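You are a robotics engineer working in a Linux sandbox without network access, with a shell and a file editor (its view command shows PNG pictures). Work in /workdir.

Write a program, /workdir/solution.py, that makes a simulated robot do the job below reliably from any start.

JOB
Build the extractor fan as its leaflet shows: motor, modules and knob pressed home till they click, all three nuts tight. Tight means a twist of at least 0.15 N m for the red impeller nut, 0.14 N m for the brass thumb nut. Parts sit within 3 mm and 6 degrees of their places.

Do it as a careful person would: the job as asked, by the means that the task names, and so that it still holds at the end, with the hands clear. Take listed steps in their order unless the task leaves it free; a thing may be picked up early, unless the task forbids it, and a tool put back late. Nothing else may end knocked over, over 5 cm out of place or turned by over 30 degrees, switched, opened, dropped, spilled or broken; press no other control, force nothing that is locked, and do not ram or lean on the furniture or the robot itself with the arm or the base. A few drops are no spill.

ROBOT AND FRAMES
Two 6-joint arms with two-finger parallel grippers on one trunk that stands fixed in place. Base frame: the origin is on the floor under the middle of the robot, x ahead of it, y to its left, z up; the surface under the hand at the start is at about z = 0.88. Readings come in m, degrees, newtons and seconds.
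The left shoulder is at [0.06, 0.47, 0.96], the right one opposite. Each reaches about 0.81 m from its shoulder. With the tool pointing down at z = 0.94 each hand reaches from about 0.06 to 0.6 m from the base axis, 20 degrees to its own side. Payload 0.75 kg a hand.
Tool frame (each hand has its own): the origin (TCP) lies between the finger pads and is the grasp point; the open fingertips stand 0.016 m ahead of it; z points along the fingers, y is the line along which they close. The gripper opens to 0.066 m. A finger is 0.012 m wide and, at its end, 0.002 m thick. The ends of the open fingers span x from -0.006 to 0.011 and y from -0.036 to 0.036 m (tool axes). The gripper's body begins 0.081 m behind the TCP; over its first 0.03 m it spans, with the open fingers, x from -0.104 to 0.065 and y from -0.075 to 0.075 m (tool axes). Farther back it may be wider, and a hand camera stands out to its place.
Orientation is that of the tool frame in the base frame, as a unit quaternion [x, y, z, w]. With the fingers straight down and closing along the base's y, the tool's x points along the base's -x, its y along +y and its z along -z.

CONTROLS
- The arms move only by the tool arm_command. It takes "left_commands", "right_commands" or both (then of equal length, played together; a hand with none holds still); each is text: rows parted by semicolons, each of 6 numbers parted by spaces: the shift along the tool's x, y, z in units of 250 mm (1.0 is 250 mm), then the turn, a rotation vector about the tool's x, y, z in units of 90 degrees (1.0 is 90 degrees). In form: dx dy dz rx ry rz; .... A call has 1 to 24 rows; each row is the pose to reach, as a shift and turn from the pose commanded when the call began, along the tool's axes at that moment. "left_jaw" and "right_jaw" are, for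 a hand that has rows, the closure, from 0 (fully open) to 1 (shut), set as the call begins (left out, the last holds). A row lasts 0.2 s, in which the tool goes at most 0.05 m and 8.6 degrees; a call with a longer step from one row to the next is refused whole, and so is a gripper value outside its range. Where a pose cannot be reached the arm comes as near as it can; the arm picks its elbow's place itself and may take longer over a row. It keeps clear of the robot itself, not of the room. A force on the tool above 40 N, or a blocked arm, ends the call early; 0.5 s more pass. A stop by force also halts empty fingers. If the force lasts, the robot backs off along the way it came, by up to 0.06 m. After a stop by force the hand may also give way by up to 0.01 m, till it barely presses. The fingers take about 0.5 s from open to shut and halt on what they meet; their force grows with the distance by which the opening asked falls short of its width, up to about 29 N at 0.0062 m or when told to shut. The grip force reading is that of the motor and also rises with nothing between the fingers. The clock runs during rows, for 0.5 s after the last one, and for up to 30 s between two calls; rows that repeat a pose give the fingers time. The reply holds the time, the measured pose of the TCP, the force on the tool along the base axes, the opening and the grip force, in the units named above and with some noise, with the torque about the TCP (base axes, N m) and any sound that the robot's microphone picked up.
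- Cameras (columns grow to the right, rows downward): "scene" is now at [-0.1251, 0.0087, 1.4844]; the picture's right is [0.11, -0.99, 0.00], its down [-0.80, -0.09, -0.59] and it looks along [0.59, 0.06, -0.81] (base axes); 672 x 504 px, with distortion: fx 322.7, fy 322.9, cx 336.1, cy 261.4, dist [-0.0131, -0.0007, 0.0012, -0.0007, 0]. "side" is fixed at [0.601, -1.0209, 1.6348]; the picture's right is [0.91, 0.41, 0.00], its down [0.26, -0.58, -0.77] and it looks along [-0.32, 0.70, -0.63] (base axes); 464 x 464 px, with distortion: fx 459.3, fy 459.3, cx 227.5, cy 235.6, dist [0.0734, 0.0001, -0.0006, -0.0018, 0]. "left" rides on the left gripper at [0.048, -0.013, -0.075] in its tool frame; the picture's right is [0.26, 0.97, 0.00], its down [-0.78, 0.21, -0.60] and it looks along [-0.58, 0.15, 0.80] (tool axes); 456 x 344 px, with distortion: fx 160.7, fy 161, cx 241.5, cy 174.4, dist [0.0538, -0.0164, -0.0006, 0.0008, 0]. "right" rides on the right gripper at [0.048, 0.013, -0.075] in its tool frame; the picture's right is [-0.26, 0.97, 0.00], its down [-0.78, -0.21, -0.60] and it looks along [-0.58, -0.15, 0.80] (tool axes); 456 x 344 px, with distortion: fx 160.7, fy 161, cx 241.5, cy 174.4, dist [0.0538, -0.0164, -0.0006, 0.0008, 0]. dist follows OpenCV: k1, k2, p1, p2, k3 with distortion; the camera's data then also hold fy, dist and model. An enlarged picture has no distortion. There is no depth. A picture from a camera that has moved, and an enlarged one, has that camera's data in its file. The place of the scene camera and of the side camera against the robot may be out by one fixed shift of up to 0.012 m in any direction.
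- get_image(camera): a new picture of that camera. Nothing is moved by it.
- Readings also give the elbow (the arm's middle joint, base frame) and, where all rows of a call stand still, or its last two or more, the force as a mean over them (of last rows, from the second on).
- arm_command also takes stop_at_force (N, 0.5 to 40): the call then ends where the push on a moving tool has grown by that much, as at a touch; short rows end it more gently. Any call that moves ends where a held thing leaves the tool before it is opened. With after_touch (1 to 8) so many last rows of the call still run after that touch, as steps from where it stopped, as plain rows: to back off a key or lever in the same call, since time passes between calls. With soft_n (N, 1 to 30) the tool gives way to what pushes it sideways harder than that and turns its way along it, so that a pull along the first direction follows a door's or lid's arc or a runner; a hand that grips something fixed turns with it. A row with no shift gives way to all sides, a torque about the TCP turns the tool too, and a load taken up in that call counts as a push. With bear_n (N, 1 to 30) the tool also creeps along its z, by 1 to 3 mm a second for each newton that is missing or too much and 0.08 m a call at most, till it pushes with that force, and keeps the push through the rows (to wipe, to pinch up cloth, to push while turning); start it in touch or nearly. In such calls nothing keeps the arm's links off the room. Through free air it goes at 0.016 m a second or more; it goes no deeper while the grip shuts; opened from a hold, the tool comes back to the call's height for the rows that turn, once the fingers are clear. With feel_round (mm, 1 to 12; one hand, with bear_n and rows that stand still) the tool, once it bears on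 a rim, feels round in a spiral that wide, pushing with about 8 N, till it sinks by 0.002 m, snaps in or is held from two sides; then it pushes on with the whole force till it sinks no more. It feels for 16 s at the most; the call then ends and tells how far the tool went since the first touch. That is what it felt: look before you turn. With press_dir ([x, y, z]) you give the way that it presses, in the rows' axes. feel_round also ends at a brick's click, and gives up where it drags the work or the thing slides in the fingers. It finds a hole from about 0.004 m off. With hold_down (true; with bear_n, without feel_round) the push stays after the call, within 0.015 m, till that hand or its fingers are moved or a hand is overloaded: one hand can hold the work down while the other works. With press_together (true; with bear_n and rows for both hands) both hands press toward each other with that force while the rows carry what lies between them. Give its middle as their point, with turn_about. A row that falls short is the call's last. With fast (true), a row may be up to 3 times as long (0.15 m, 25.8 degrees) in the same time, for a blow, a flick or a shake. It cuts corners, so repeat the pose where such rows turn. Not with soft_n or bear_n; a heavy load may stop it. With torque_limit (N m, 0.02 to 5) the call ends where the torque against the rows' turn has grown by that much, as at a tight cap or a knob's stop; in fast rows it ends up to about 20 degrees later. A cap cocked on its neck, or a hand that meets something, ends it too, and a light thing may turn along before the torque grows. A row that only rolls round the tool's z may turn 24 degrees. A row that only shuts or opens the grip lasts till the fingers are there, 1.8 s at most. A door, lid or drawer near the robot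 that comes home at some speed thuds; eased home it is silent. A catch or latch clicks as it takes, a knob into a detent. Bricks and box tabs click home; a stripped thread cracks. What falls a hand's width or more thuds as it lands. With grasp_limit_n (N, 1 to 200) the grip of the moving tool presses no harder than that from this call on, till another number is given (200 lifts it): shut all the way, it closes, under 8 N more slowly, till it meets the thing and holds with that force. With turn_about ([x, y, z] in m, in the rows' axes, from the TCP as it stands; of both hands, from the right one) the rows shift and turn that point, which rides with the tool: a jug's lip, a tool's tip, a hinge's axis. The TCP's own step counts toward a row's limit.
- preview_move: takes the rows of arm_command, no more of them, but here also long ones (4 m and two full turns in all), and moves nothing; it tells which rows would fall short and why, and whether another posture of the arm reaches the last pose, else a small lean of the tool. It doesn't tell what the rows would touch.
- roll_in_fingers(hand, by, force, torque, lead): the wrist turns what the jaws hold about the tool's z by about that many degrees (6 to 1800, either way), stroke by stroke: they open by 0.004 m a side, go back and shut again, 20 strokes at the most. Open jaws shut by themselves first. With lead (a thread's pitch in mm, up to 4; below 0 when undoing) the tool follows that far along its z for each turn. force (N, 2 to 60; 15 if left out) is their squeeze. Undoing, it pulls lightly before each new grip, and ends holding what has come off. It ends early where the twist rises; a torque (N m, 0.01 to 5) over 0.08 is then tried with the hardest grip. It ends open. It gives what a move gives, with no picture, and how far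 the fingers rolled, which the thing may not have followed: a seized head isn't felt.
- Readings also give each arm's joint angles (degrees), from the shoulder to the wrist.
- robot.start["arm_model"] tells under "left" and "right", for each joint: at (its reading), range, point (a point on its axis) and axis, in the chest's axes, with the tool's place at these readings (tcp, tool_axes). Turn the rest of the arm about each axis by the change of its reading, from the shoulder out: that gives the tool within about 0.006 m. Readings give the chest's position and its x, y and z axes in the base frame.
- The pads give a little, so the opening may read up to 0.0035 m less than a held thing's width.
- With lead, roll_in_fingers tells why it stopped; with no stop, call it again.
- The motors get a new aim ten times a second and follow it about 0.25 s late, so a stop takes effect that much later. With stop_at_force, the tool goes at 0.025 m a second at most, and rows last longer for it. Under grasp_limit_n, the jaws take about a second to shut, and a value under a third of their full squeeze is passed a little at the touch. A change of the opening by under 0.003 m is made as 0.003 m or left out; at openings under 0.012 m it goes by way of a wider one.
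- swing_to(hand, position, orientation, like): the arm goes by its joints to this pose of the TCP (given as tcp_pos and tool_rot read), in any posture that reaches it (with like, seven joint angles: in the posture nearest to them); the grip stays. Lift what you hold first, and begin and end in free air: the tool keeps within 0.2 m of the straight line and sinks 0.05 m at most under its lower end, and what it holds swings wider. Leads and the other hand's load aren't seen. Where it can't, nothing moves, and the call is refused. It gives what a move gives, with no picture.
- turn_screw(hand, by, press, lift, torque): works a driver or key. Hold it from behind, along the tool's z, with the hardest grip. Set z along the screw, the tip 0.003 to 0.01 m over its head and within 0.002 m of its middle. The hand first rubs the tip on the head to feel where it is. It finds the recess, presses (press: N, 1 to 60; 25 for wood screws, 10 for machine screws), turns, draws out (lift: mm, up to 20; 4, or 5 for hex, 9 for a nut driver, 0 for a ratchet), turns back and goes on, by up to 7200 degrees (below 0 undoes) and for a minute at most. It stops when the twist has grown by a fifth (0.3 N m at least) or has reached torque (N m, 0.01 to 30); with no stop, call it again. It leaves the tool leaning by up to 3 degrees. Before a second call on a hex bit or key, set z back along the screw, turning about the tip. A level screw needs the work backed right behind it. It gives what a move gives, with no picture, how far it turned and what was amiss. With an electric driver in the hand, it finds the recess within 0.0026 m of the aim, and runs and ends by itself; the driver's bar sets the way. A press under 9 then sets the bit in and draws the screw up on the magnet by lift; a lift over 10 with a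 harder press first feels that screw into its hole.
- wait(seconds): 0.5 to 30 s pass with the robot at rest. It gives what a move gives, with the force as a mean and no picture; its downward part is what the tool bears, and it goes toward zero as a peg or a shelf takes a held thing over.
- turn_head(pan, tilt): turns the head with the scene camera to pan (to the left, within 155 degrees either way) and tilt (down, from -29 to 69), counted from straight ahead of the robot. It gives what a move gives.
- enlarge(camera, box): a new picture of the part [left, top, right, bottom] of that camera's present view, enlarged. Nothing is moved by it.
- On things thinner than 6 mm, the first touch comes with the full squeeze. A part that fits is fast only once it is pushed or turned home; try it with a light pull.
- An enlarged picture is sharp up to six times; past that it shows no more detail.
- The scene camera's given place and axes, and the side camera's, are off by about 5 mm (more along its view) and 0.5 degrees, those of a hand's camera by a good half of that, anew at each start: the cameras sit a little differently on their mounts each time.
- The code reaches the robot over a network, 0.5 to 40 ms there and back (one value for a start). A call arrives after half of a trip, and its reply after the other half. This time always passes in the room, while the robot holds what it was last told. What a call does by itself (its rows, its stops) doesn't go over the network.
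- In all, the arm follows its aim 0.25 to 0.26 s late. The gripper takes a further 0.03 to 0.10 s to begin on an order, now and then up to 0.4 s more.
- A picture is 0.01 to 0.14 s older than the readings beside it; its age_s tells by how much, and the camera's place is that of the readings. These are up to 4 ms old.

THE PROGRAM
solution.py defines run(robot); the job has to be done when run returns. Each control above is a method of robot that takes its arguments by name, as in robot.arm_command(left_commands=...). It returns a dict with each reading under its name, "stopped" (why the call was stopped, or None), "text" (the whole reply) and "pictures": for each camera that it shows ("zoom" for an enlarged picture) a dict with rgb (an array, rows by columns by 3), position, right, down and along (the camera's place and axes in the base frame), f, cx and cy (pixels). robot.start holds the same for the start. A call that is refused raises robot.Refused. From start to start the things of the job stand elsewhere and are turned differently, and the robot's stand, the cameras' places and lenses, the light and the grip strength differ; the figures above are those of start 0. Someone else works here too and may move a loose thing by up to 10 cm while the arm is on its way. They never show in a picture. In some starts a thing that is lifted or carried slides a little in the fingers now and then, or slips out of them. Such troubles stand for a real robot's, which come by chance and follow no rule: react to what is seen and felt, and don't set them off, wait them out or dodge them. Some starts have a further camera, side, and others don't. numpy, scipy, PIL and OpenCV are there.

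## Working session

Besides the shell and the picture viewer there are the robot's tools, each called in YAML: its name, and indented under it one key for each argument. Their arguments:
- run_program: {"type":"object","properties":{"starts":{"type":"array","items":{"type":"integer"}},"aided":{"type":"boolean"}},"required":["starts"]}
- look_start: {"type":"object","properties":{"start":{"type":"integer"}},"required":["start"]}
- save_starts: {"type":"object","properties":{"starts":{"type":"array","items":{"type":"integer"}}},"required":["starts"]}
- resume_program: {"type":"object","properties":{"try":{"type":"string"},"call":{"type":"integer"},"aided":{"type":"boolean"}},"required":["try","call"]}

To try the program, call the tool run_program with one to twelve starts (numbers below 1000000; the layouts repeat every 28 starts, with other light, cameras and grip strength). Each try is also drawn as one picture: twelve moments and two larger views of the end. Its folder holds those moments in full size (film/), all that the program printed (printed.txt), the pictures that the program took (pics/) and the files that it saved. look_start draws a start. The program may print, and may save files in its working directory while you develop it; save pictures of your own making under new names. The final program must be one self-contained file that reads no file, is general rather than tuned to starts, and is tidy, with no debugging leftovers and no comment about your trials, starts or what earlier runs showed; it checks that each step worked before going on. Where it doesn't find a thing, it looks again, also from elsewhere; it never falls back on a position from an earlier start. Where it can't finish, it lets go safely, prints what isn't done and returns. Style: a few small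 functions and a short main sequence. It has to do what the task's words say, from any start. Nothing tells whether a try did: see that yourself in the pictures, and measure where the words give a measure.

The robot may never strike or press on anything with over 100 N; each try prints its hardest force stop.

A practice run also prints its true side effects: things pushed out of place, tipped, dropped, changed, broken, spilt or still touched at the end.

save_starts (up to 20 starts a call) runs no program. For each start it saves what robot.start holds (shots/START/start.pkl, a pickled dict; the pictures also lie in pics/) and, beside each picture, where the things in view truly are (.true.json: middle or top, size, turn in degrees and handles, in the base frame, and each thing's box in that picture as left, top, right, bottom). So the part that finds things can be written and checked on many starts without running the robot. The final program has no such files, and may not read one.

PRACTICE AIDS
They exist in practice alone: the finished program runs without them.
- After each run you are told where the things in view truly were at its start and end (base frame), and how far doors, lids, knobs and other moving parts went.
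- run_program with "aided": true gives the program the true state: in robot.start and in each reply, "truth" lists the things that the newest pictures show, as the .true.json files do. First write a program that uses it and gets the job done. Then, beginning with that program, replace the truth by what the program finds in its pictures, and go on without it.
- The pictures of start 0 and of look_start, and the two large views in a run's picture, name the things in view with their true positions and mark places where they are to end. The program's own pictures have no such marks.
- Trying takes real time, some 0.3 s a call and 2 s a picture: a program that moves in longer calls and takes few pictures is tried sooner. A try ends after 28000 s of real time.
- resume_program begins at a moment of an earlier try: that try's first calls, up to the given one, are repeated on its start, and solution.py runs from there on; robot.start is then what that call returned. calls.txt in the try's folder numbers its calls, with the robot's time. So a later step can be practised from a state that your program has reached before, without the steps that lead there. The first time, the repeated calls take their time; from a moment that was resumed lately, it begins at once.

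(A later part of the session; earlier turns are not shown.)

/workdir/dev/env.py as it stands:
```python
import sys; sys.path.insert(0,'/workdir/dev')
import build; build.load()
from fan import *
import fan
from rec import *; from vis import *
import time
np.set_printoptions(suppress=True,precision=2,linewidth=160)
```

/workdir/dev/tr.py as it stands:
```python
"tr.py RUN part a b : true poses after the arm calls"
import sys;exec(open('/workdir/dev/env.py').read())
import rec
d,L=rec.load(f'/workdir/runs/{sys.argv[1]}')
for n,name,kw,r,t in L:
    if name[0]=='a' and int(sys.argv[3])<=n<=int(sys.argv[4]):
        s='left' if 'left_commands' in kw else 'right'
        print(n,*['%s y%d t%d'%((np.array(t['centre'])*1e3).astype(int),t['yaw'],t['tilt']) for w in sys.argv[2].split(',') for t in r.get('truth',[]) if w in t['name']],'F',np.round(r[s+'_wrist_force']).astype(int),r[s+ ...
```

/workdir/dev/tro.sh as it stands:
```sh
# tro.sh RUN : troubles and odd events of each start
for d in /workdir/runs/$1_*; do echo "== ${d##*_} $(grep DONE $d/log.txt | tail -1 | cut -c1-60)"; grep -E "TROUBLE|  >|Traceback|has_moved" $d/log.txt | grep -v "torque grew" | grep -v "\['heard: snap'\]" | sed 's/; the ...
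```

run_program:
  starts: [1,2,9,11,13,30,37,39]
  aided: true

```text
start 1: the program ran to its end; ended at 1086 s after 831 calls; force stops 0; side effects: none; picture: runs/044_start1/film.png
truly, at the start (base frame, m): fan housing middle [0.332, -0.18, 0.934], turned -90.0 degrees; grey duct ring middle [0.377, -0.355, 0.913], turned -90.0 degrees; black impeller middle [0.384, -0.484, 0.903], turned -90.0 degrees; fan cover middle [0.37, 0.177, 0.922], turned 58.0 degrees; fan motor middle [0.266, -0.443, 0.911], turned 88.0 degrees; red impeller nut middle [0.215, -0.378, 0.893], turned 164.0 degrees; blue timer module middle [0.387, -0.045, 0.931], turned -90.0 degrees; green humidity module middle [0.438, -0.098, 0.898], turned -161.0 degrees; yellow capacitor middle [0.423, -0.202, 0.899], turned -13.0 degrees; brass thumb nut middle [0.315, -0.469, 0.895], turned 93.0 degrees; brass thumb nut middle [0.412, -0.558, 0.895], turned 132.0 degrees; blue timer knob middle [0.265, -0.384, 0.896], turned 40.0 degrees; fan parts board middle [0.332, -0.19, 0.884], turned -90.0 degrees; face cloth middle [0.454, 0.368, 0.853], its own corners [[0.365, 0.255, 0.853], [0.561, 0.277, 0.854], [0.54, 0.474, 0.853], [0.344, 0.452, 0.853]], 100% lying open; toothbrush middle [0.471, -0.235, 0.888], turned -92.0 degrees; toothbrush middle [0.504, -0.225, 0.888], turned -88.0 degrees
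truly, at the end (base frame, m): fan housing middle [0.333, -0.178, 0.934], turned -91.0 degrees; grey duct ring middle [0.333, -0.151, 0.917], turned -27.0 degrees; black impeller middle [0.333, -0.15, 0.931], turned -51.0 degrees; fan cover middle [0.333, -0.179, 0.948], turned -91.0 degrees; fan motor middle [0.334, -0.151, 0.924], turned 122.0 degrees; red impeller nut middle [0.334, -0.151, 0.953], turned 134.0 degrees; blue timer module middle [0.33, -0.238, 0.935], turned -91.0 degrees; green humidity module middle [0.372, -0.226, 0.915], turned -90.0 degrees; yellow capacitor middle [0.289, -0.235, 0.914], turned -74.0 degrees; brass thumb nut middle [0.382, -0.254, 0.974], turned 113.0 degrees; brass thumb nut middle [0.284, -0.103, 0.974], turned 151.0 degrees; blue timer knob middle [0.33, -0.238, 0.977], turned 63.0 degrees; fan parts board middle [0.332, -0.19, 0.884], turned -90.0 degrees; face cloth middle [0.454, 0.368, 0.853], its own corners [[0.365, 0.255, 0.853], [0.561, 0.277, 0.854], [0.54, 0.474, 0.853], [0.344, 0.452, 0.853]], 100% lying open; washing machine programme dial middle [0.284, 0.505, 0.762], turned to -0.0 degrees (shut 0.0, open 240.0); dental retainer middle [0.489, -0.4, 0.885], turned 0.0 degrees
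truly, parts that move: ultraviolet steriliser start button slides from 0 (shut) to 3 (open) mm: -0 at the start, -0 to -0 on the way, -0 at the end; washing machine programme dial turns from 0 (shut) to 240 (open) degrees: -0 at the start, -0 to -0 on the way, -0 at the end; ultrasonic cleaner start button slides from 0 (shut) to 3 (open) mm: -0 at the start, -0 to -0 on the way, -0 at the end; counter top left drawer slides from 0 (shut) to 391 (open) mm: 0 at the start, 0 to 0 on the way, 0 at the end; washing machine start button slides from 0 (shut) to 3 (open) mm: -0 at the start, -0 to -0 on the way, -0 at the end; sensor soap dispenser power button slides from 0 (shut) to 3 (open) mm: -0 at the start, -0 to -0 on the way, -0 at the end
The fan is built.

start 2: the program ran to its end; ended at 1265 s after 951 calls; force stops 0; side effects: none; picture: runs/044_start2/film.png
truly, at the start (base frame, m): fan housing middle [0.421, 0.045, 0.934], turned -13.0 degrees; grey duct ring middle [0.477, -0.155, 0.913], turned -90.0 degrees; black impeller middle [0.451, -0.276, 0.903], turned 85.0 degrees; fan cover middle [0.483, 0.349, 0.921], turned 12.0 degrees; fan motor middle [0.352, -0.101, 0.911], turned -1.0 degrees; red impeller nut middle [0.362, -0.219, 0.897], turned 86.0 degrees; blue timer module middle [0.487, 0.155, 0.931], turned -90.0 degrees; green humidity module middle [0.518, -0.07, 0.898], turned -38.0 degrees; yellow capacitor middle [0.336, 0.318, 0.899], turned 84.0 degrees; brass thumb nut middle [0.33, -0.336, 0.895], turned -83.0 degrees; blue timer knob middle [0.369, -0.284, 0.896], turned -3.0 degrees; fan parts board middle [0.432, 0.01, 0.884], turned -90.0 degrees; tooth mug middle [0.594, 0.165, 0.928], turned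 0.0 degrees; toothbrush middle [0.571, -0.035, 0.888], turned -92.0 degrees; toothbrush middle [0.604, -0.025, 0.888], turned -88.0 degrees; dental retainer middle [0.595, -0.197, 0.885], turned 2.0 degrees
truly, at the end (base frame, m): fan housing middle [0.423, 0.008, 0.934], turned 24.0 degrees; grey duct ring middle [0.399, -0.002, 0.917], turned 11.0 degrees; black impeller middle [0.4, -0.002, 0.931], turned -162.0 degrees; fan cover middle [0.422, 0.008, 0.948], turned 24.0 degrees; fan motor middle [0.398, -0.002, 0.924], turned -34.0 degrees; red impeller nut middle [0.398, -0.002, 0.953], turned -61.0 degrees; blue timer module middle [0.479, 0.031, 0.935], turned 24.0 degrees; green humidity module middle [0.45, 0.064, 0.915], turned -156.0 degrees; yellow capacitor middle [0.493, -0.008, 0.914], turned 159.0 degrees; brass thumb nut middle [0.471, 0.084, 0.974], turned -90.0 degrees; brass thumb nut middle [0.374, -0.068, 0.974], turned -155.0 degrees; blue timer knob middle [0.479, 0.031, 0.976], turned 100.0 degrees; fan leaflet middle [0.422, -0.61, 1.013], turned -91.0 degrees
truly, parts that move: ultraviolet steriliser start button slides from 0 (shut) to 3 (open) mm: -0 at the start, -0 to -0 on the way, -0 at the end; counter top left drawer slides from 0 (shut) to 391 (open) mm: 0 at the start, 0 to 0 on the way, 0 at the end; ultrasonic cleaner start button slides from 0 (shut) to 3 (open) mm: -0 at the start, -0 to -0 on the way, -0 at the end; washing machine start button slides from 0 (shut) to 3 (open) mm: -0 at the start, -0 to -0 on the way, -0 at the end
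The fan is built.

start 9: the program ran to its end; ended at 1207 s after 875 calls; force stops 0; side effects: none; picture: runs/044_start9/film.png
truly, at the start (base frame, m): fan housing middle [0.432, -0.08, 0.934], turned -90.0 degrees; grey duct ring middle [0.477, -0.255, 0.913], turned -90.0 degrees; black impeller middle [0.445, -0.416, 0.903], turned -52.0 degrees; fan cover middle [0.448, 0.207, 0.922], turned -8.0 degrees; fan motor middle [0.376, -0.245, 0.911], turned -137.0 degrees; red impeller nut middle [0.326, -0.363, 0.897], turned 59.0 degrees; blue timer module middle [0.487, 0.055, 0.931], turned -90.0 degrees; green humidity module middle [0.329, -0.016, 0.898], turned 92.0 degrees; yellow capacitor middle [0.405, 0.097, 0.899], turned 62.0 degrees; brass thumb nut middle [0.315, -0.189, 0.892], turned 75.0 degrees; brass thumb nut middle [0.561, -0.336, 0.886], turned -20.0 degrees; blue timer knob middle [0.373, -0.299, 0.896], turned 44.0 degrees; fan parts board middle [0.432, -0.09, 0.884], turned -90.0 degrees; toothbrush middle [0.571, -0.135, 0.888], turned -92.0 degrees; tooth mug middle [0.594, 0.065, 0.928], turned 0.0 degrees; toothbrush middle [0.604, -0.125, 0.888], turned -88.0 degrees
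truly, at the end (base frame, m): fan housing middle [0.429, -0.16, 0.934], turned -91.0 degrees; grey duct ring middle [0.429, -0.132, 0.917], turned -16.0 degrees; black impeller middle [0.429, -0.132, 0.931], turned 27.0 degrees; fan cover middle [0.429, -0.159, 0.948], turned -91.0 degrees; fan motor middle [0.43, -0.132, 0.924], turned -36.0 degrees; red impeller nut middle [0.43, -0.132, 0.953], turned 58.0 degrees; blue timer module middle [0.426, -0.219, 0.936], turned 88.0 degrees; green humidity module middle [0.468, -0.207, 0.915], turned -92.0 degrees; yellow capacitor middle [0.385, -0.217, 0.914], turned 134.0 degrees; brass thumb nut middle [0.381, -0.083, 0.974], turned -145.0 degrees; brass thumb nut middle [0.477, -0.236, 0.974], turned 159.0 degrees; blue timer knob middle [0.426, -0.219, 0.977], turned 14.0 degrees
truly, parts that move: ultraviolet steriliser start button slides from 0 (shut) to 3 (open) mm: -0 at the start, -0 to -0 on the way, -0 at the end; ultrasonic cleaner start button slides from 0 (shut) to 3 (open) mm: -0 at the start, -0 to -0 on the way, -0 at the end; counter top left drawer slides from 0 (shut) to 391 (open) mm: 0 at the start, 0 to 0 on the way, 0 at the end; sensor soap dispenser power button slides from 0 (shut) to 3 (open) mm: -0 at the start, -0 to -0 on the way, -0 at the end
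The fan is built.

start 11: the program ran to its end; ended at 1265 s after 916 calls; force stops 0; side effects: none; picture: runs/044_start11/film.png
truly, at the start (base frame, m): fan housing middle [0.482, -0.03, 0.934], turned -90.0 degrees; grey duct ring middle [0.527, -0.205, 0.913], turned -90.0 degrees; black impeller middle [0.504, -0.34, 0.903], turned -98.0 degrees; fan cover middle [0.536, 0.307, 0.921], turned 164.0 degrees; fan motor middle [0.367, -0.065, 0.911], turned -127.0 degrees; blue timer module middle [0.537, 0.105, 0.931], turned -90.0 degrees; green humidity module middle [0.4, 0.173, 0.898], turned -145.0 degrees; yellow capacitor middle [0.389, 0.071, 0.899], turned 90.0 degrees; brass thumb nut middle [0.407, -0.266, 0.895], turned 156.0 degrees; brass thumb nut middle [0.361, -0.346, 0.886], turned 137.0 degrees; blue timer knob middle [0.363, -0.124, 0.889], turned 92.0 degrees; fan parts board middle [0.482, -0.04, 0.884], turned -90.0 degrees; tooth mug middle [0.644, 0.115, 0.928], turned 0.0 degrees; toothbrush middle [0.621, -0.085, 0.888], turned -92.0 degrees; toothbrush middle [0.654, -0.075, 0.888], turned -88.0 degrees
truly, at the end (base frame, m): fan housing middle [0.497, -0.228, 0.934], turned -83.0 degrees; grey duct ring middle [0.493, -0.201, 0.917], turned -20.0 degrees; black impeller middle [0.493, -0.201, 0.931], turned -9.0 degrees; fan cover middle [0.497, -0.228, 0.948], turned -84.0 degrees; fan motor middle [0.494, -0.201, 0.924], turned -111.0 degrees; red impeller nut middle [0.494, -0.201, 0.953], turned -84.0 degrees; blue timer module middle [0.502, -0.288, 0.936], turned -84.0 degrees; green humidity module middle [0.543, -0.27, 0.915], turned -82.0 degrees; yellow capacitor middle [0.461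, -0.291, 0.914], turned 82.0 degrees; brass thumb nut middle [0.556, -0.297, 0.974], turned 75.0 degrees; brass thumb nut middle [0.439, -0.16, 0.974], turned 162.0 degrees; blue timer knob middle [0.502, -0.288, 0.977], turned 156.0 degrees
truly, parts that move: ultraviolet steriliser start button slides from 0 (shut) to 3 (open) mm: -0 at the start, -0 to -0 on the way, -0 at the end; counter top left drawer slides from 0 (shut) to 391 (open) mm: 0 at the start, 0 to 0 on the way, 0 at the end; ultrasonic cleaner start button slides from 0 (shut) to 3 (open) mm: -0 at the start, -0 to -0 on the way, -0 at the end; washing machine start button slides from 0 (shut) to 3 (open) mm: -0 at the start, -0 to -0 on the way, -0 at the end; ultrasonic cleaner lid turns from 0 (shut) to 98 (open) degrees: -0 at the start, -0 to -0 on the way, -0 at the end
The fan is built.

start 13: the program ran to its end; ended at 566 s after 446 calls; force stops 0; side effects: xf motor is still touched; picture: runs/044_start13/film.png
truly, at the start (base frame, m): fan housing middle [0.332, 0.02, 0.934], turned -90.0 degrees; grey duct ring middle [0.39, -0.139, 0.913], turned -2.0 degrees; black impeller middle [0.384, -0.284, 0.903], turned -90.0 degrees; fan cover middle [0.374, 0.336, 0.922], turned 37.0 degrees; fan motor middle [0.235, -0.147, 0.911], turned -66.0 degrees; red impeller nut middle [0.275, -0.235, 0.897], turned -139.0 degrees; blue timer module middle [0.387, 0.155, 0.931], turned -90.0 degrees; green humidity module middle [0.235, 0.012, 0.898], turned 8.0 degrees; yellow capacitor middle [0.258, 0.19, 0.899], turned 54.0 degrees; brass thumb nut middle [0.228, -0.2, 0.895], turned -25.0 degrees; brass thumb nut middle [0.215, -0.254, 0.892], turned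 37.0 degrees; blue timer knob middle [0.309, -0.316, 0.896], turned -128.0 degrees; fan parts board middle [0.332, 0.01, 0.884], turned -90.0 degrees; sensor soap dispenser power button middle [0.609, 0.315, 1.054], slid to -0.0 (shut 0.0, open 0.003); tooth mug middle [0.494, 0.165, 0.928], turned 0.0 degrees; toothbrush middle [0.471, -0.035, 0.888], turned -92.0 degrees
truly, at the end (base frame, m): fan housing middle [0.332, 0.02, 0.934], turned -90.0 degrees; grey duct ring middle [0.332, 0.047, 0.917], turned 59.0 degrees; black impeller middle [0.384, -0.284, 0.903], turned -90.0 degrees; fan cover middle [0.374, 0.336, 0.922], turned 37.0 degrees; fan motor middle [0.031, -0.21, 0.854], turned 20.0 degrees; red impeller nut middle [0.275, -0.235, 0.897], turned -139.0 degrees; blue timer module middle [0.387, 0.155, 0.931], turned -90.0 degrees; green humidity module middle [0.235, 0.012, 0.898], turned 8.0 degrees; yellow capacitor middle [0.26, 0.192, 0.899], turned 46.0 degrees; brass thumb nut middle [0.228, -0.2, 0.895], turned -25.0 degrees; brass thumb nut middle [0.215, -0.254, 0.892], turned 37.0 degrees; blue timer knob middle [0.309, -0.316, 0.896], turned -128.0 degrees; fan leaflet middle [0.322, -0.618, 1.013], turned -92.0 degrees; spectacles middle [0.479, -0.345, 0.901], turned -90.0 degrees; washing machine start button middle [0.288, 0.45, 0.748], slid to -0.0 (shut 0.0, open 0.003)
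truly, parts that move: sensor soap dispenser power button slides from 0 (shut) to 3 (open) mm: -0 at the start, -0 to -0 on the way, -0 at the end; ultraviolet steriliser start button slides from 0 (shut) to 3 (open) mm: -0 at the start, -0 to -0 on the way, -0 at the end; ultrasonic cleaner start button slides from 0 (shut) to 3 (open) mm: -0 at the start, -0 to -0 on the way, -0 at the end; ultrasonic cleaner lid turns from 0 (shut) to 98 (open) degrees: -0 at the start, -0 to -0 on the way, -0 at the end; washing machine start button slides from 0 (shut) to 3 (open) mm: -0 at the start, -0 to -0 on the way, -0 at the end; electric toothbrush button slides from 0 (shut) to 3 (open) mm: -0 at the start, -0 to -0 on the way, -0 at the end
the motor is not to be found
Not done: motor, impeller, red nut, humidity module, capacitor, timer module, cover, brass nut, brass nut, knob

start 30: the program ran to its end; ended at 1186 s after 905 calls; force stops 0; side effects: none; picture: runs/044_start30/film.png
truly, at the start (base frame, m): fan housing middle [0.421, 0.045, 0.934], turned -13.0 degrees; grey duct ring middle [0.477, -0.155, 0.913], turned -90.0 degrees; black impeller middle [0.451, -0.276, 0.903], turned 85.0 degrees; fan cover middle [0.483, 0.349, 0.921], turned 12.0 degrees; fan motor middle [0.352, -0.101, 0.911], turned -1.0 degrees; red impeller nut middle [0.362, -0.219, 0.897], turned 86.0 degrees; blue timer module middle [0.487, 0.155, 0.931], turned -90.0 degrees; green humidity module middle [0.518, -0.07, 0.898], turned -38.0 degrees; yellow capacitor middle [0.336, 0.318, 0.899], turned 84.0 degrees; brass thumb nut middle [0.33, -0.336, 0.895], turned -83.0 degrees; brass thumb nut middle [0.562, -0.21, 0.89], turned -158.0 degrees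; blue timer knob middle [0.369, -0.284, 0.896], turned -3.0 degrees; fan parts board middle [0.432, 0.01, 0.884], turned -90.0 degrees; tooth mug middle [0.594, 0.165, 0.928], turned 0.0 degrees; toothbrush middle [0.571, -0.035, 0.888], turned -92.0 degrees; dental retainer middle [0.595, -0.197, 0.885], turned 2.0 degrees
truly, at the end (base frame, m): fan housing middle [0.424, 0.013, 0.934], turned 4.0 degrees; grey duct ring middle [0.396, 0.011, 0.917], turned -10.0 degrees; black impeller middle [0.396, 0.01, 0.931], turned 61.0 degrees; fan cover middle [0.423, 0.013, 0.948], turned 5.0 degrees; fan motor middle [0.397, 0.011, 0.924], turned 84.0 degrees; red impeller nut middle [0.397, 0.011, 0.953], turned -78.0 degrees; blue timer module middle [0.483, 0.015, 0.936], turned 4.0 degrees; green humidity module middle [0.467, 0.057, 0.915], turned -175.0 degrees; yellow capacitor middle [0.485, -0.025, 0.914], turned -71.0 degrees; brass thumb nut middle [0.495, 0.069, 0.974], turned 98.0 degrees; brass thumb nut middle [0.353, -0.042, 0.974], turned -155.0 degrees; blue timer knob middle [0.482, 0.015, 0.977], turned 93.0 degrees; fan leaflet middle [0.422, -0.61, 1.013], turned -91.0 degrees
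truly, parts that move: ultraviolet steriliser start button slides from 0 (shut) to 3 (open) mm: -0 at the start, -0 to -0 on the way, -0 at the end; counter top left drawer slides from 0 (shut) to 391 (open) mm: 0 at the start, 0 to 0 on the way, 0 at the end; ultrasonic cleaner start button slides from 0 (shut) to 3 (open) mm: -0 at the start, -0 to -0 on the way, -0 at the end; sensor soap dispenser power button slides from 0 (shut) to 3 (open) mm: -0 at the start, -0 to -0 on the way, -0 at the end; electric toothbrush button slides from 0 (shut) to 3 (open) mm: -0 at the start, -0 to -0 on the way, -0 at the end
The fan is built.

start 37: the program ran to its end; ended at 1205 s after 901 calls; force stops 0; side effects: none; picture: runs/044_start37/film.png
truly, at the start (base frame, m): fan housing middle [0.432, -0.08, 0.934], turned -90.0 degrees; grey duct ring middle [0.477, -0.255, 0.913], turned -90.0 degrees; black impeller middle [0.445, -0.416, 0.903], turned -52.0 degrees; fan cover middle [0.448, 0.207, 0.922], turned -8.0 degrees; fan motor middle [0.376, -0.245, 0.911], turned -137.0 degrees; red impeller nut middle [0.326, -0.363, 0.897], turned 59.0 degrees; blue timer module middle [0.487, 0.055, 0.931], turned -90.0 degrees; green humidity module middle [0.329, -0.016, 0.898], turned 92.0 degrees; yellow capacitor middle [0.405, 0.097, 0.899], turned 62.0 degrees; brass thumb nut middle [0.315, -0.189, 0.892], turned 75.0 degrees; brass thumb nut middle [0.561, -0.336, 0.886], turned -20.0 degrees; blue timer knob middle [0.373, -0.299, 0.896], turned 44.0 degrees; fan parts board middle [0.432, -0.09, 0.884], turned -90.0 degrees; tooth mug middle [0.594, 0.065, 0.928], turned 0.0 degrees; toothbrush middle [0.571, -0.135, 0.888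], turned -92.0 degrees; toothbrush middle [0.604, -0.125, 0.888], turned -88.0 degrees
truly, at the end (base frame, m): fan housing middle [0.426, -0.151, 0.934], turned -90.0 degrees; grey duct ring middle [0.426, -0.125, 0.917], turned -14.0 degrees; black impeller middle [0.427, -0.124, 0.931], turned 149.0 degrees; fan cover middle [0.426, -0.15, 0.948], turned -90.0 degrees; fan motor middle [0.426, -0.124, 0.924], turned -66.0 degrees; red impeller nut middle [0.426, -0.124, 0.953], turned 43.0 degrees; blue timer module middle [0.424, -0.211, 0.935], turned -90.0 degrees; green humidity module middle [0.467, -0.198, 0.915], turned -90.0 degrees; yellow capacitor middle [0.384, -0.209, 0.914], turned 29.0 degrees; brass thumb nut middle [0.376, -0.076, 0.974], turned -74.0 degrees; brass thumb nut middle [0.477, -0.226, 0.974], turned -107.0 degrees; blue timer knob middle [0.423, -0.211, 0.977], turned 22.0 degrees
truly, parts that move: ultraviolet steriliser start button slides from 0 (shut) to 3 (open) mm: -0 at the start, -0 to -0 on the way, -0 at the end; ultrasonic cleaner start button slides from 0 (shut) to 3 (open) mm: -0 at the start, -0 to -0 on the way, -0 at the end; counter top left drawer slides from 0 (shut) to 391 (open) mm: 0 at the start, 0 to 0 on the way, 0 at the end; sensor soap dispenser power button slides from 0 (shut) to 3 (open) mm: -0 at the start, -0 to -0 on the way, -0 at the end
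The fan is built.

start 39: the program ran to its end; ended at 1217 s after 884 calls; force stops 1, the hardest at 40 N; side effects: none; picture: runs/044_start39/film.png
truly, at the start (base frame, m): fan housing middle [0.482, -0.03, 0.934], turned -90.0 degrees; grey duct ring middle [0.527, -0.205, 0.913], turned -90.0 degrees; black impeller middle [0.504, -0.34, 0.903], turned -98.0 degrees; fan cover middle [0.536, 0.307, 0.921], turned 164.0 degrees; fan motor middle [0.367, -0.065, 0.911], turned -127.0 degrees; red impeller nut middle [0.608, -0.257, 0.893], turned -51.0 degrees; blue timer module middle [0.537, 0.105, 0.931], turned -90.0 degrees; green humidity module middle [0.4, 0.173, 0.898], turned -145.0 degrees; yellow capacitor middle [0.389, 0.071, 0.899], turned 90.0 degrees; brass thumb nut middle [0.407, -0.266, 0.895], turned 156.0 degrees; brass thumb nut middle [0.361, -0.346, 0.886], turned 137.0 degrees; blue timer knob middle [0.363, -0.124, 0.889], turned 92.0 degrees; fan parts board middle [0.482, -0.04, 0.884], turned -90.0 degrees; toothbrush middle [0.621, -0.085, 0.888], turned -92.0 degrees; tooth mug middle [0.644, 0.115, 0.928], turned 0.0 degrees; toothbrush middle [0.654, -0.075, 0.888], turned -88.0 degrees
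truly, at the end (base frame, m): fan housing middle [0.494, -0.242, 0.934], turned -85.0 degrees; grey duct ring middle [0.491, -0.215, 0.917], turned -24.0 degrees; black impeller middle [0.491, -0.215, 0.931], turned -18.0 degrees; fan cover middle [0.494, -0.242, 0.948], turned -85.0 degrees; fan motor middle [0.491, -0.215, 0.924], turned -114.0 degrees; red impeller nut middle [0.491, -0.215, 0.953], turned -89.0 degrees; blue timer module middle [0.497, -0.302, 0.935], turned 95.0 degrees; green humidity module middle [0.538, -0.285, 0.915], turned -85.0 degrees; yellow capacitor middle [0.457, -0.304, 0.914], turned 96.0 degrees; brass thumb nut middle [0.551, -0.312, 0.974], turned 169.0 degrees; brass thumb nut middle [0.437, -0.172, 0.974], turned 150.0 degrees; blue timer knob middle [0.497, -0.302, 0.976], turned 155.0 degrees
truly, parts that move: ultraviolet steriliser start button slides from 0 (shut) to 3 (open) mm: -0 at the start, -0 to -0 on the way, -0 at the end; counter top left drawer slides from 0 (shut) to 391 (open) mm: 0 at the start, 0 to 0 on the way, 0 at the end; ultrasonic cleaner start button slides from 0 (shut) to 3 (open) mm: -0 at the start, -0 to -0 on the way, -0 at the end; washing machine start button slides from 0 (shut) to 3 (open) mm: -0 at the start, -0 to -0 on the way, -0 at the end; ultrasonic cleaner lid turns from 0 (shut) to 98 (open) degrees: -0 at the start, -0 to -0 on the way, -0 at the end
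The fan is built.
```

```bash
cd /workdir && cp -r src data/src_044 && bash dev/tro.sh 044; sed -n 1,200p runs/044_start13/log.txt | grep -n -A60 "DONE duct" | cut -c1-190 | head -90
```

```text
== start1 #830 1084 build_on DONE knob real 2302 cpu 124
#255   > ['heard: pop']
== start11 #915 1261 build_on DONE knob real 2346 cpu 116
#284   > ['heard: pop']
== start13 #85 89 build_on DONE duct ring real 170 cpu 25
#88 93 has_moved motor
#175 202 TROUBLE mount the motor is not to be found 0.76
#264 320 TROUBLE mount the motor is not to be found 0.76
#354 436 TROUBLE mount the motor is not to be found 0.76
#443 552 TROUBLE mount the motor is not to be found 0.76
== start2 #950 1261 build_on DONE knob real 2481 cpu 122
#309   > ['heard: pop']
#613   > ['stopped in row 6 (right hand): the held thing left the tool
#613 774 TROUBLE travel the right arm was stopped on its way 0.67
== start30 #904 1183 build_on DONE knob real 2294 cpu 117
#163 178 TROUBLE look_at the impeller is not where it was 0.15
#168 184 has_moved impeller
#293   > ['heard: pop']
== start37 #900 1203 build_on DONE knob real 2200 cpu 143
#136   > ['stopped in row 4 (right hand): the held thing left the tool
#136 151 TROUBLE travel the right arm was stopped on its way 0.73
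#279   > ['heard: pop']
#305   > ['heard: pop']
== start39 #883 1213 build_on DONE knob real 2283 cpu 112
#241   > ['heard: pop']
#281   > ['heard: snap', 'stopped in row 6 (right hand): the force on the tool passed its limit at 40 N (the readings are from aft
#294   > ['heard: pop']
== start9 #874 1205 build_on DONE knob real 2278 cpu 129
#254   > ['heard: pop']
63:#85 89 build_on DONE duct ring real 170 cpu 25
64-   housing None 0.76 n=1280 [ 0.   0.3 -0. ] mm [-0. -0. -0.] deg
65-#88 93 has_moved motor
66-   rec motor 0.30
67-   rec motor 0.31
68-   rec motor 0.29
69-   rec motor 0.23
70-   rec motor 0.14
71-   rec motor 0.16
72-#106 93 locate False motor none
73-#107 108 look_from_above left at [350  39 901] q [-56.  37.  39.   0. 104.  90.]
74-   rec motor 0.12
75-   rec motor 0.09
76-   rec motor 0.32
77-   rec motor 0.13
78-   rec motor 0.13
79-   rec motor 0.13
80-#114 108 locate False motor none
81-#115 120 look_from_above left at [480 380 901] q [  3.   6.  93. -20.  77. 139.]
82-   rec motor 0.13
83-   rec motor 0.19
84-   rec motor 0.13
85-   rec motor 0.15
86-   rec motor 0.11
87-   rec motor 0.22
88-#122 120 locate False motor none
89-#123 130 look_from_above left at [413 173 901] q [-27.  11.  85. -20.  79. 136.]
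90-   rec motor 0.17
91-   rec motor 0.14
92-   rec motor 0.13
93-   rec motor 0.14
94-   rec motor 0.19
95-   rec motor 0.17
96-#130 130 locate False motor none
97-#132 146 look_from_above right at [ 378 -308  901] q [ 26.  18.  75.   1. 103.  -1.]
98-   rec motor 0.17
99-   rec motor 0.17
100-   rec motor 0.25
101-   rec motor 0.26
102-   rec motor 0.11
103-   rec motor 0.14
104-#139 146 locate False motor none
105-#141 162 look_from_above left at [275  42 901] q [-50.  15.  80. -19.  80. -14.]
106-   rec motor 0.19
107-   rec motor 0.17
108-   rec motor 0.16
109-   rec motor 0.12
110-   rec motor 0.18
111-   rec motor 0.23
112-#148 162 locate False motor none
113-#150 176 look_from_above right at [ 239 -290  901] q [ 45. -20. 116.  -0.  84.   0.]
114-   rec motor 0.14
115-   rec motor 0.12
116-   rec motor 0.19
117-   rec motor 0.24
118-   rec motor 0.12
119-   rec motor 0.17
120-#157 176 locate False motor none
121-#159 189 look_from_above left at [252 265 901] q [-47. -15. 112.   0.  83.  -1.]
122-   rec motor 0.18
123-   rec motor 0.18
```

```bash
cd /workdir && sed -n 1,64p runs/044_start13/log.txt | cut -c1-170 | grep -v "   rec"; python dev/tr.py 044_start13 motor 0 120 | head -40
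```

```text
#7 5 locate True housing [324  19 934] up [0. 0. 1.] v0.0 err [-7  0  0] t0
   housing None 0.76 n=1428 [-0.5 -4.8  0. ] mm [ 0. -0. -0.] deg
   housing left 0.63 n=1289 [4.2 6.7 0.1] mm [-0.  0. -0.] deg
   housing left 0.74 n=1461 [-2.4  2.1 -0.2] mm [-0.1 -0.1 -0.2] deg
   housing left 0.69 n=1398 [ 0.3 -0.8 -0.3] mm [-0.1  0.  -0.1] deg
   housing left 0.69 n=1400 [-0.  -0.9 -0.4] mm [-0.1  0.1 -0.1] deg
   housing right 0.74 n=1274 [-1.9  2.9  0.2] mm [-0.  -0.   0.4] deg
   housing right 0.70 n=1434 [ 0.1 -0.4 -0.5] mm [ 0.  -0.1 -0.1] deg
   housing right 0.70 n=1435 [ 0.4 -0.3 -0.3] mm [ 0.  -0.1 -0.1] deg
   housing right 0.69 n=1431 [0.5 1.1 0.1] mm [ 0.   0.  -0.1] deg
   housing None 0.76 n=1428 [ 0.  -0.2  0. ] mm [0. 0. 0.] deg
#36 37 locate True cover [374 337 921] up [ 0. -0.  1.] v0.0 err [0 2 0] t0
#37 37 locate True duct ring [ 390 -138  912] up [-0.  0.  1.] v0.0 err [ 1  1 -1] t0
#38 37 locate True impeller [ 382 -283  903] up [-0.01  0.01  1.  ] v0.0 err [-2  0  0] t0
#39 37 locate True timer module [387 156 930] up [-0. -0.  1.] v0.0 err [1 2 0] t0
#40 37 locate True motor [ 235 -146  910] up [ 0.38 -0.93 -0.02] v0.0 err [0 0 0] t90
#41 37 locate True humidity module [234  13 899] up [ 0.17 -0.98 -0.05] v1.7 err [0 1 1] t90
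#42 37 locate True capacitor [258 191 898] up [ 0.72 -0.69  0.  ] v0.0 err [0 1 0] t90
#43 37 locate True red nut [ 275 -234  896] up [ 0. -0.  1.] v0.8 err [ 0  1 -1] t0
#44 37 locate True brass nut [ 228 -199  895] up [0.   0.03 1.  ] v0.0 err [0 1 0] t0
#45 37 locate True brass nut [ 215 -253  891] up [-0.59  0.01  0.81] v0.0 err [0 1 0] t36
#46 37 locate True knob [ 308 -314  897] up [-0.02  0.01  1.  ] v0.8 err [-1  2  1] t0
#46 37 get_ready DONE  real 98 cpu 20
   housing None 0.76 n=1428 [ 0. -0.  0.] mm [0. 0. 0.] deg
#59 58 look_from_above right at [ 390 -138  911] q [45.  5. 90.  0. 70. 30.]
#60 58 inspect duct ring [ 391 -135  914] up [-0.   -0.01  1.  ] v0.0 err [2 3 1] t0 m0 [('r', array([0.56, 0.56]))]
#60 58 plan duct ring: right lean -12 h 37 q [52. 18. 91. -2. 59.  8.] stop False
#62 60 look_at r duct ring 0.72 c0.30 n=249 at [ 391.4 -136.5  913.9] up [-0. -0.  1.]
   settle [-0.1  2.1 -1.2] in 1
#64 62 look_at r duct ring 0.67 c0.34 n=233 at [ 391.5 -136.8  913.9] up [-0.   -0.01  1.  ]
   settle [0.7 1.3 0.5] in 1
#66 65 take_hold gap 1.6
#69 68 look_in_hand 0.70 n=170 gap 1.6 [-0.   0.1 -0.4] mm [-0.1  0.  -0. ] deg
#71 71 look_in_hand 0.67 n=170 gap 1.6 [ 0.1  0.1 -0.5] mm [-0.1 -0.1  0. ] deg
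   housing right 0.72 n=686 [-0.5 -1.  -0.1] mm [-0.1  0.1 -0. ] deg
#72 71 place_seen 0.67 [ 1.4  2.4 30.3] mm [ 0.3 -0.8 -0. ] deg
   settle [ 0.8 -0.  -0.5] in 1
#74 73 look_in_hand 0.66 n=170 gap 1.6 [ 0.   0.1 -0.5] mm [-0.1 -0.   0. ] deg
   housing right 0.74 n=654 [-0.2 -0.2 -0.1] mm [-0.1  0.1 -0. ] deg
#75 73 place_seen 0.66 [ 0.3  0.6 24.3] mm [-0.  -0.3  0. ] deg
   settle [-0.7 -1.   0.6] in 1
#77 78 height_above [-0.3  0.2  7.8]
#78 80 height_above [0.2 1.  5.4]
#78 80 enter 
#80 83 height_above [ 0.2 -0.1  0.5]
#83 87 insert h 0.5 clicks 0
#84 89 look_from_above right at [331  47 915] q [ 62.  30.  52.   0.  83. -31.]
#85 89 inspect duct ring [330  50 917] up [ 0.   -0.01  1.  ] v0.0 err [-1  3  0] t0 m1 [('r', array([0.61, 0.6 ]))]
#85 89 build_on DONE duct ring real 170 cpu 25
   housing None 0.76 n=1280 [ 0.   0.3 -0. ] mm [-0. -0. -0.] deg
1 [ 235 -147  911] y-66 t90 F [ 6 -3  9] [-0.24, -0.19, 0.03] g66.0
2 [ 235 -147  911] y-66 t90 F [4 6 8] [0.09, -0.32, -0.08] g66.0
9 [ 235 -147  911] y-66 t90 F [-13  16  -7] [-0.11, -0.21, 0.13] g66.0
13 [ 235 -147  911] y-66 t90 F [  4 -16   5] [0.23, 0.15, 0.21] g66.0
15 [ 235 -147  911] y-66 t90 F [  6 -12   4] [0.3, 0.11, 0.0] g66.0
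17 [ 235 -147  911] y-66 t90 F [0 3 3] [-0.24, -0.06, -0.02] g66.0
19 [ 235 -147  911] y-66 t90 F [ 1 -3 -7] [-0.1, -0.29, 0.04] g66.0
20 [ 235 -147  911] y-66 t90 F [-16 -19  -8] [0.16, -0.27, -0.08] g66.0
24 [ 235 -147  911] y-66 t90 F [ 4 17  5] [-0.26, 0.17, -0.14] g66.0
26 [ 235 -147  911] y-66 t90 F [ 4 16  5] [-0.25, 0.14, -0.1] g66.0
28 [ 235 -147  911] y-66 t90 F [ 6 13  4] [-0.35, 0.08, 0.03] g66.0
30 [ 235 -147  911] y-66 t90 F [ 1  2 -7] [0.11, -0.28, -0.1] g66.0
59 [ 235 -147  911] y-66 t90 F [ -9 -10  -5] [-0.32, 0.19, 0.01] g66.0
61 [ 235 -147  911] y-66 t90 F [ -9 -12  -2] [-0.21, 0.29, -0.08] g18.9
63 [ 235 -147  911] y-66 t90 F [-2 -1  4] [-0.19, 0.12, -0.04] g18.9
65 [ 235 -147  911] y-66 t90 F [2 3 6] [-0.27, 0.14, -0.02] g18.9
66 [ 185 -161  898] y-172 t90 F [-1  0  6] [-0.17, -0.02, -0.08] g1.6
67 [  31 -210  854] y20 t90 F [ 0 -1 -8] [0.35, -0.11, -0.01] g1.6
68 [  31 -210  854] y20 t90 F [ 0  1 -9] [0.15, -0.23, -0.01] g1.6
70 [  31 -210  854] y20 t90 F [13 25  4] [-0.27, 0.04, 0.01] g1.6
73 [  31 -210  854] y20 t90 F [12 24  3] [-0.35, 0.07, 0.02] g1.6
76 [  31 -210  854] y20 t90 F [10 20  2] [-0.33, 0.04, 0.02] g1.6
77 [  31 -210  854] y20 t90 F [-5 -9  0] [0.21, -0.07, -0.04] g1.6
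78 [  31 -210  854] y20 t90 F [13 23  2] [-0.25, 0.21, -0.01] g1.6
79 [  31 -210  854] y20 t90 F [11 22  5] [-0.45, 0.03, 0.04] g1.6
80 [  31 -210  854] y20 t90 F [ 0  0 14] [-0.58, -0.05, 0.0] g1.6
81 [  31 -210  854] y20 t90 F [4 6 6] [-0.27, -0.13, 0.01] g1.6
82 [  31 -210  854] y20 t90 F [-3 -8 -4] [0.31, -0.07, -0.02] g10.5
83 [  31 -210  854] y20 t90 F [-2 -2 -8] [0.26, -0.19, -0.02] g10.5
84 [  31 -210  854] y20 t90 F [-1 -1 -8] [0.25, -0.06, 0.01] g65.7
86 [  31 -210  854] y20 t90 F [ 1  3 -9] [0.15, -0.28, -0.08] g65.7
107 [  31 -210  854] y20 t90 F [-15  23 -12] [-0.24, -0.18, 0.04] g66.0
115 [  31 -210  854] y20 t90 F [-14  -1  -3] [0.1, 0.16, -0.07] g66.0
```

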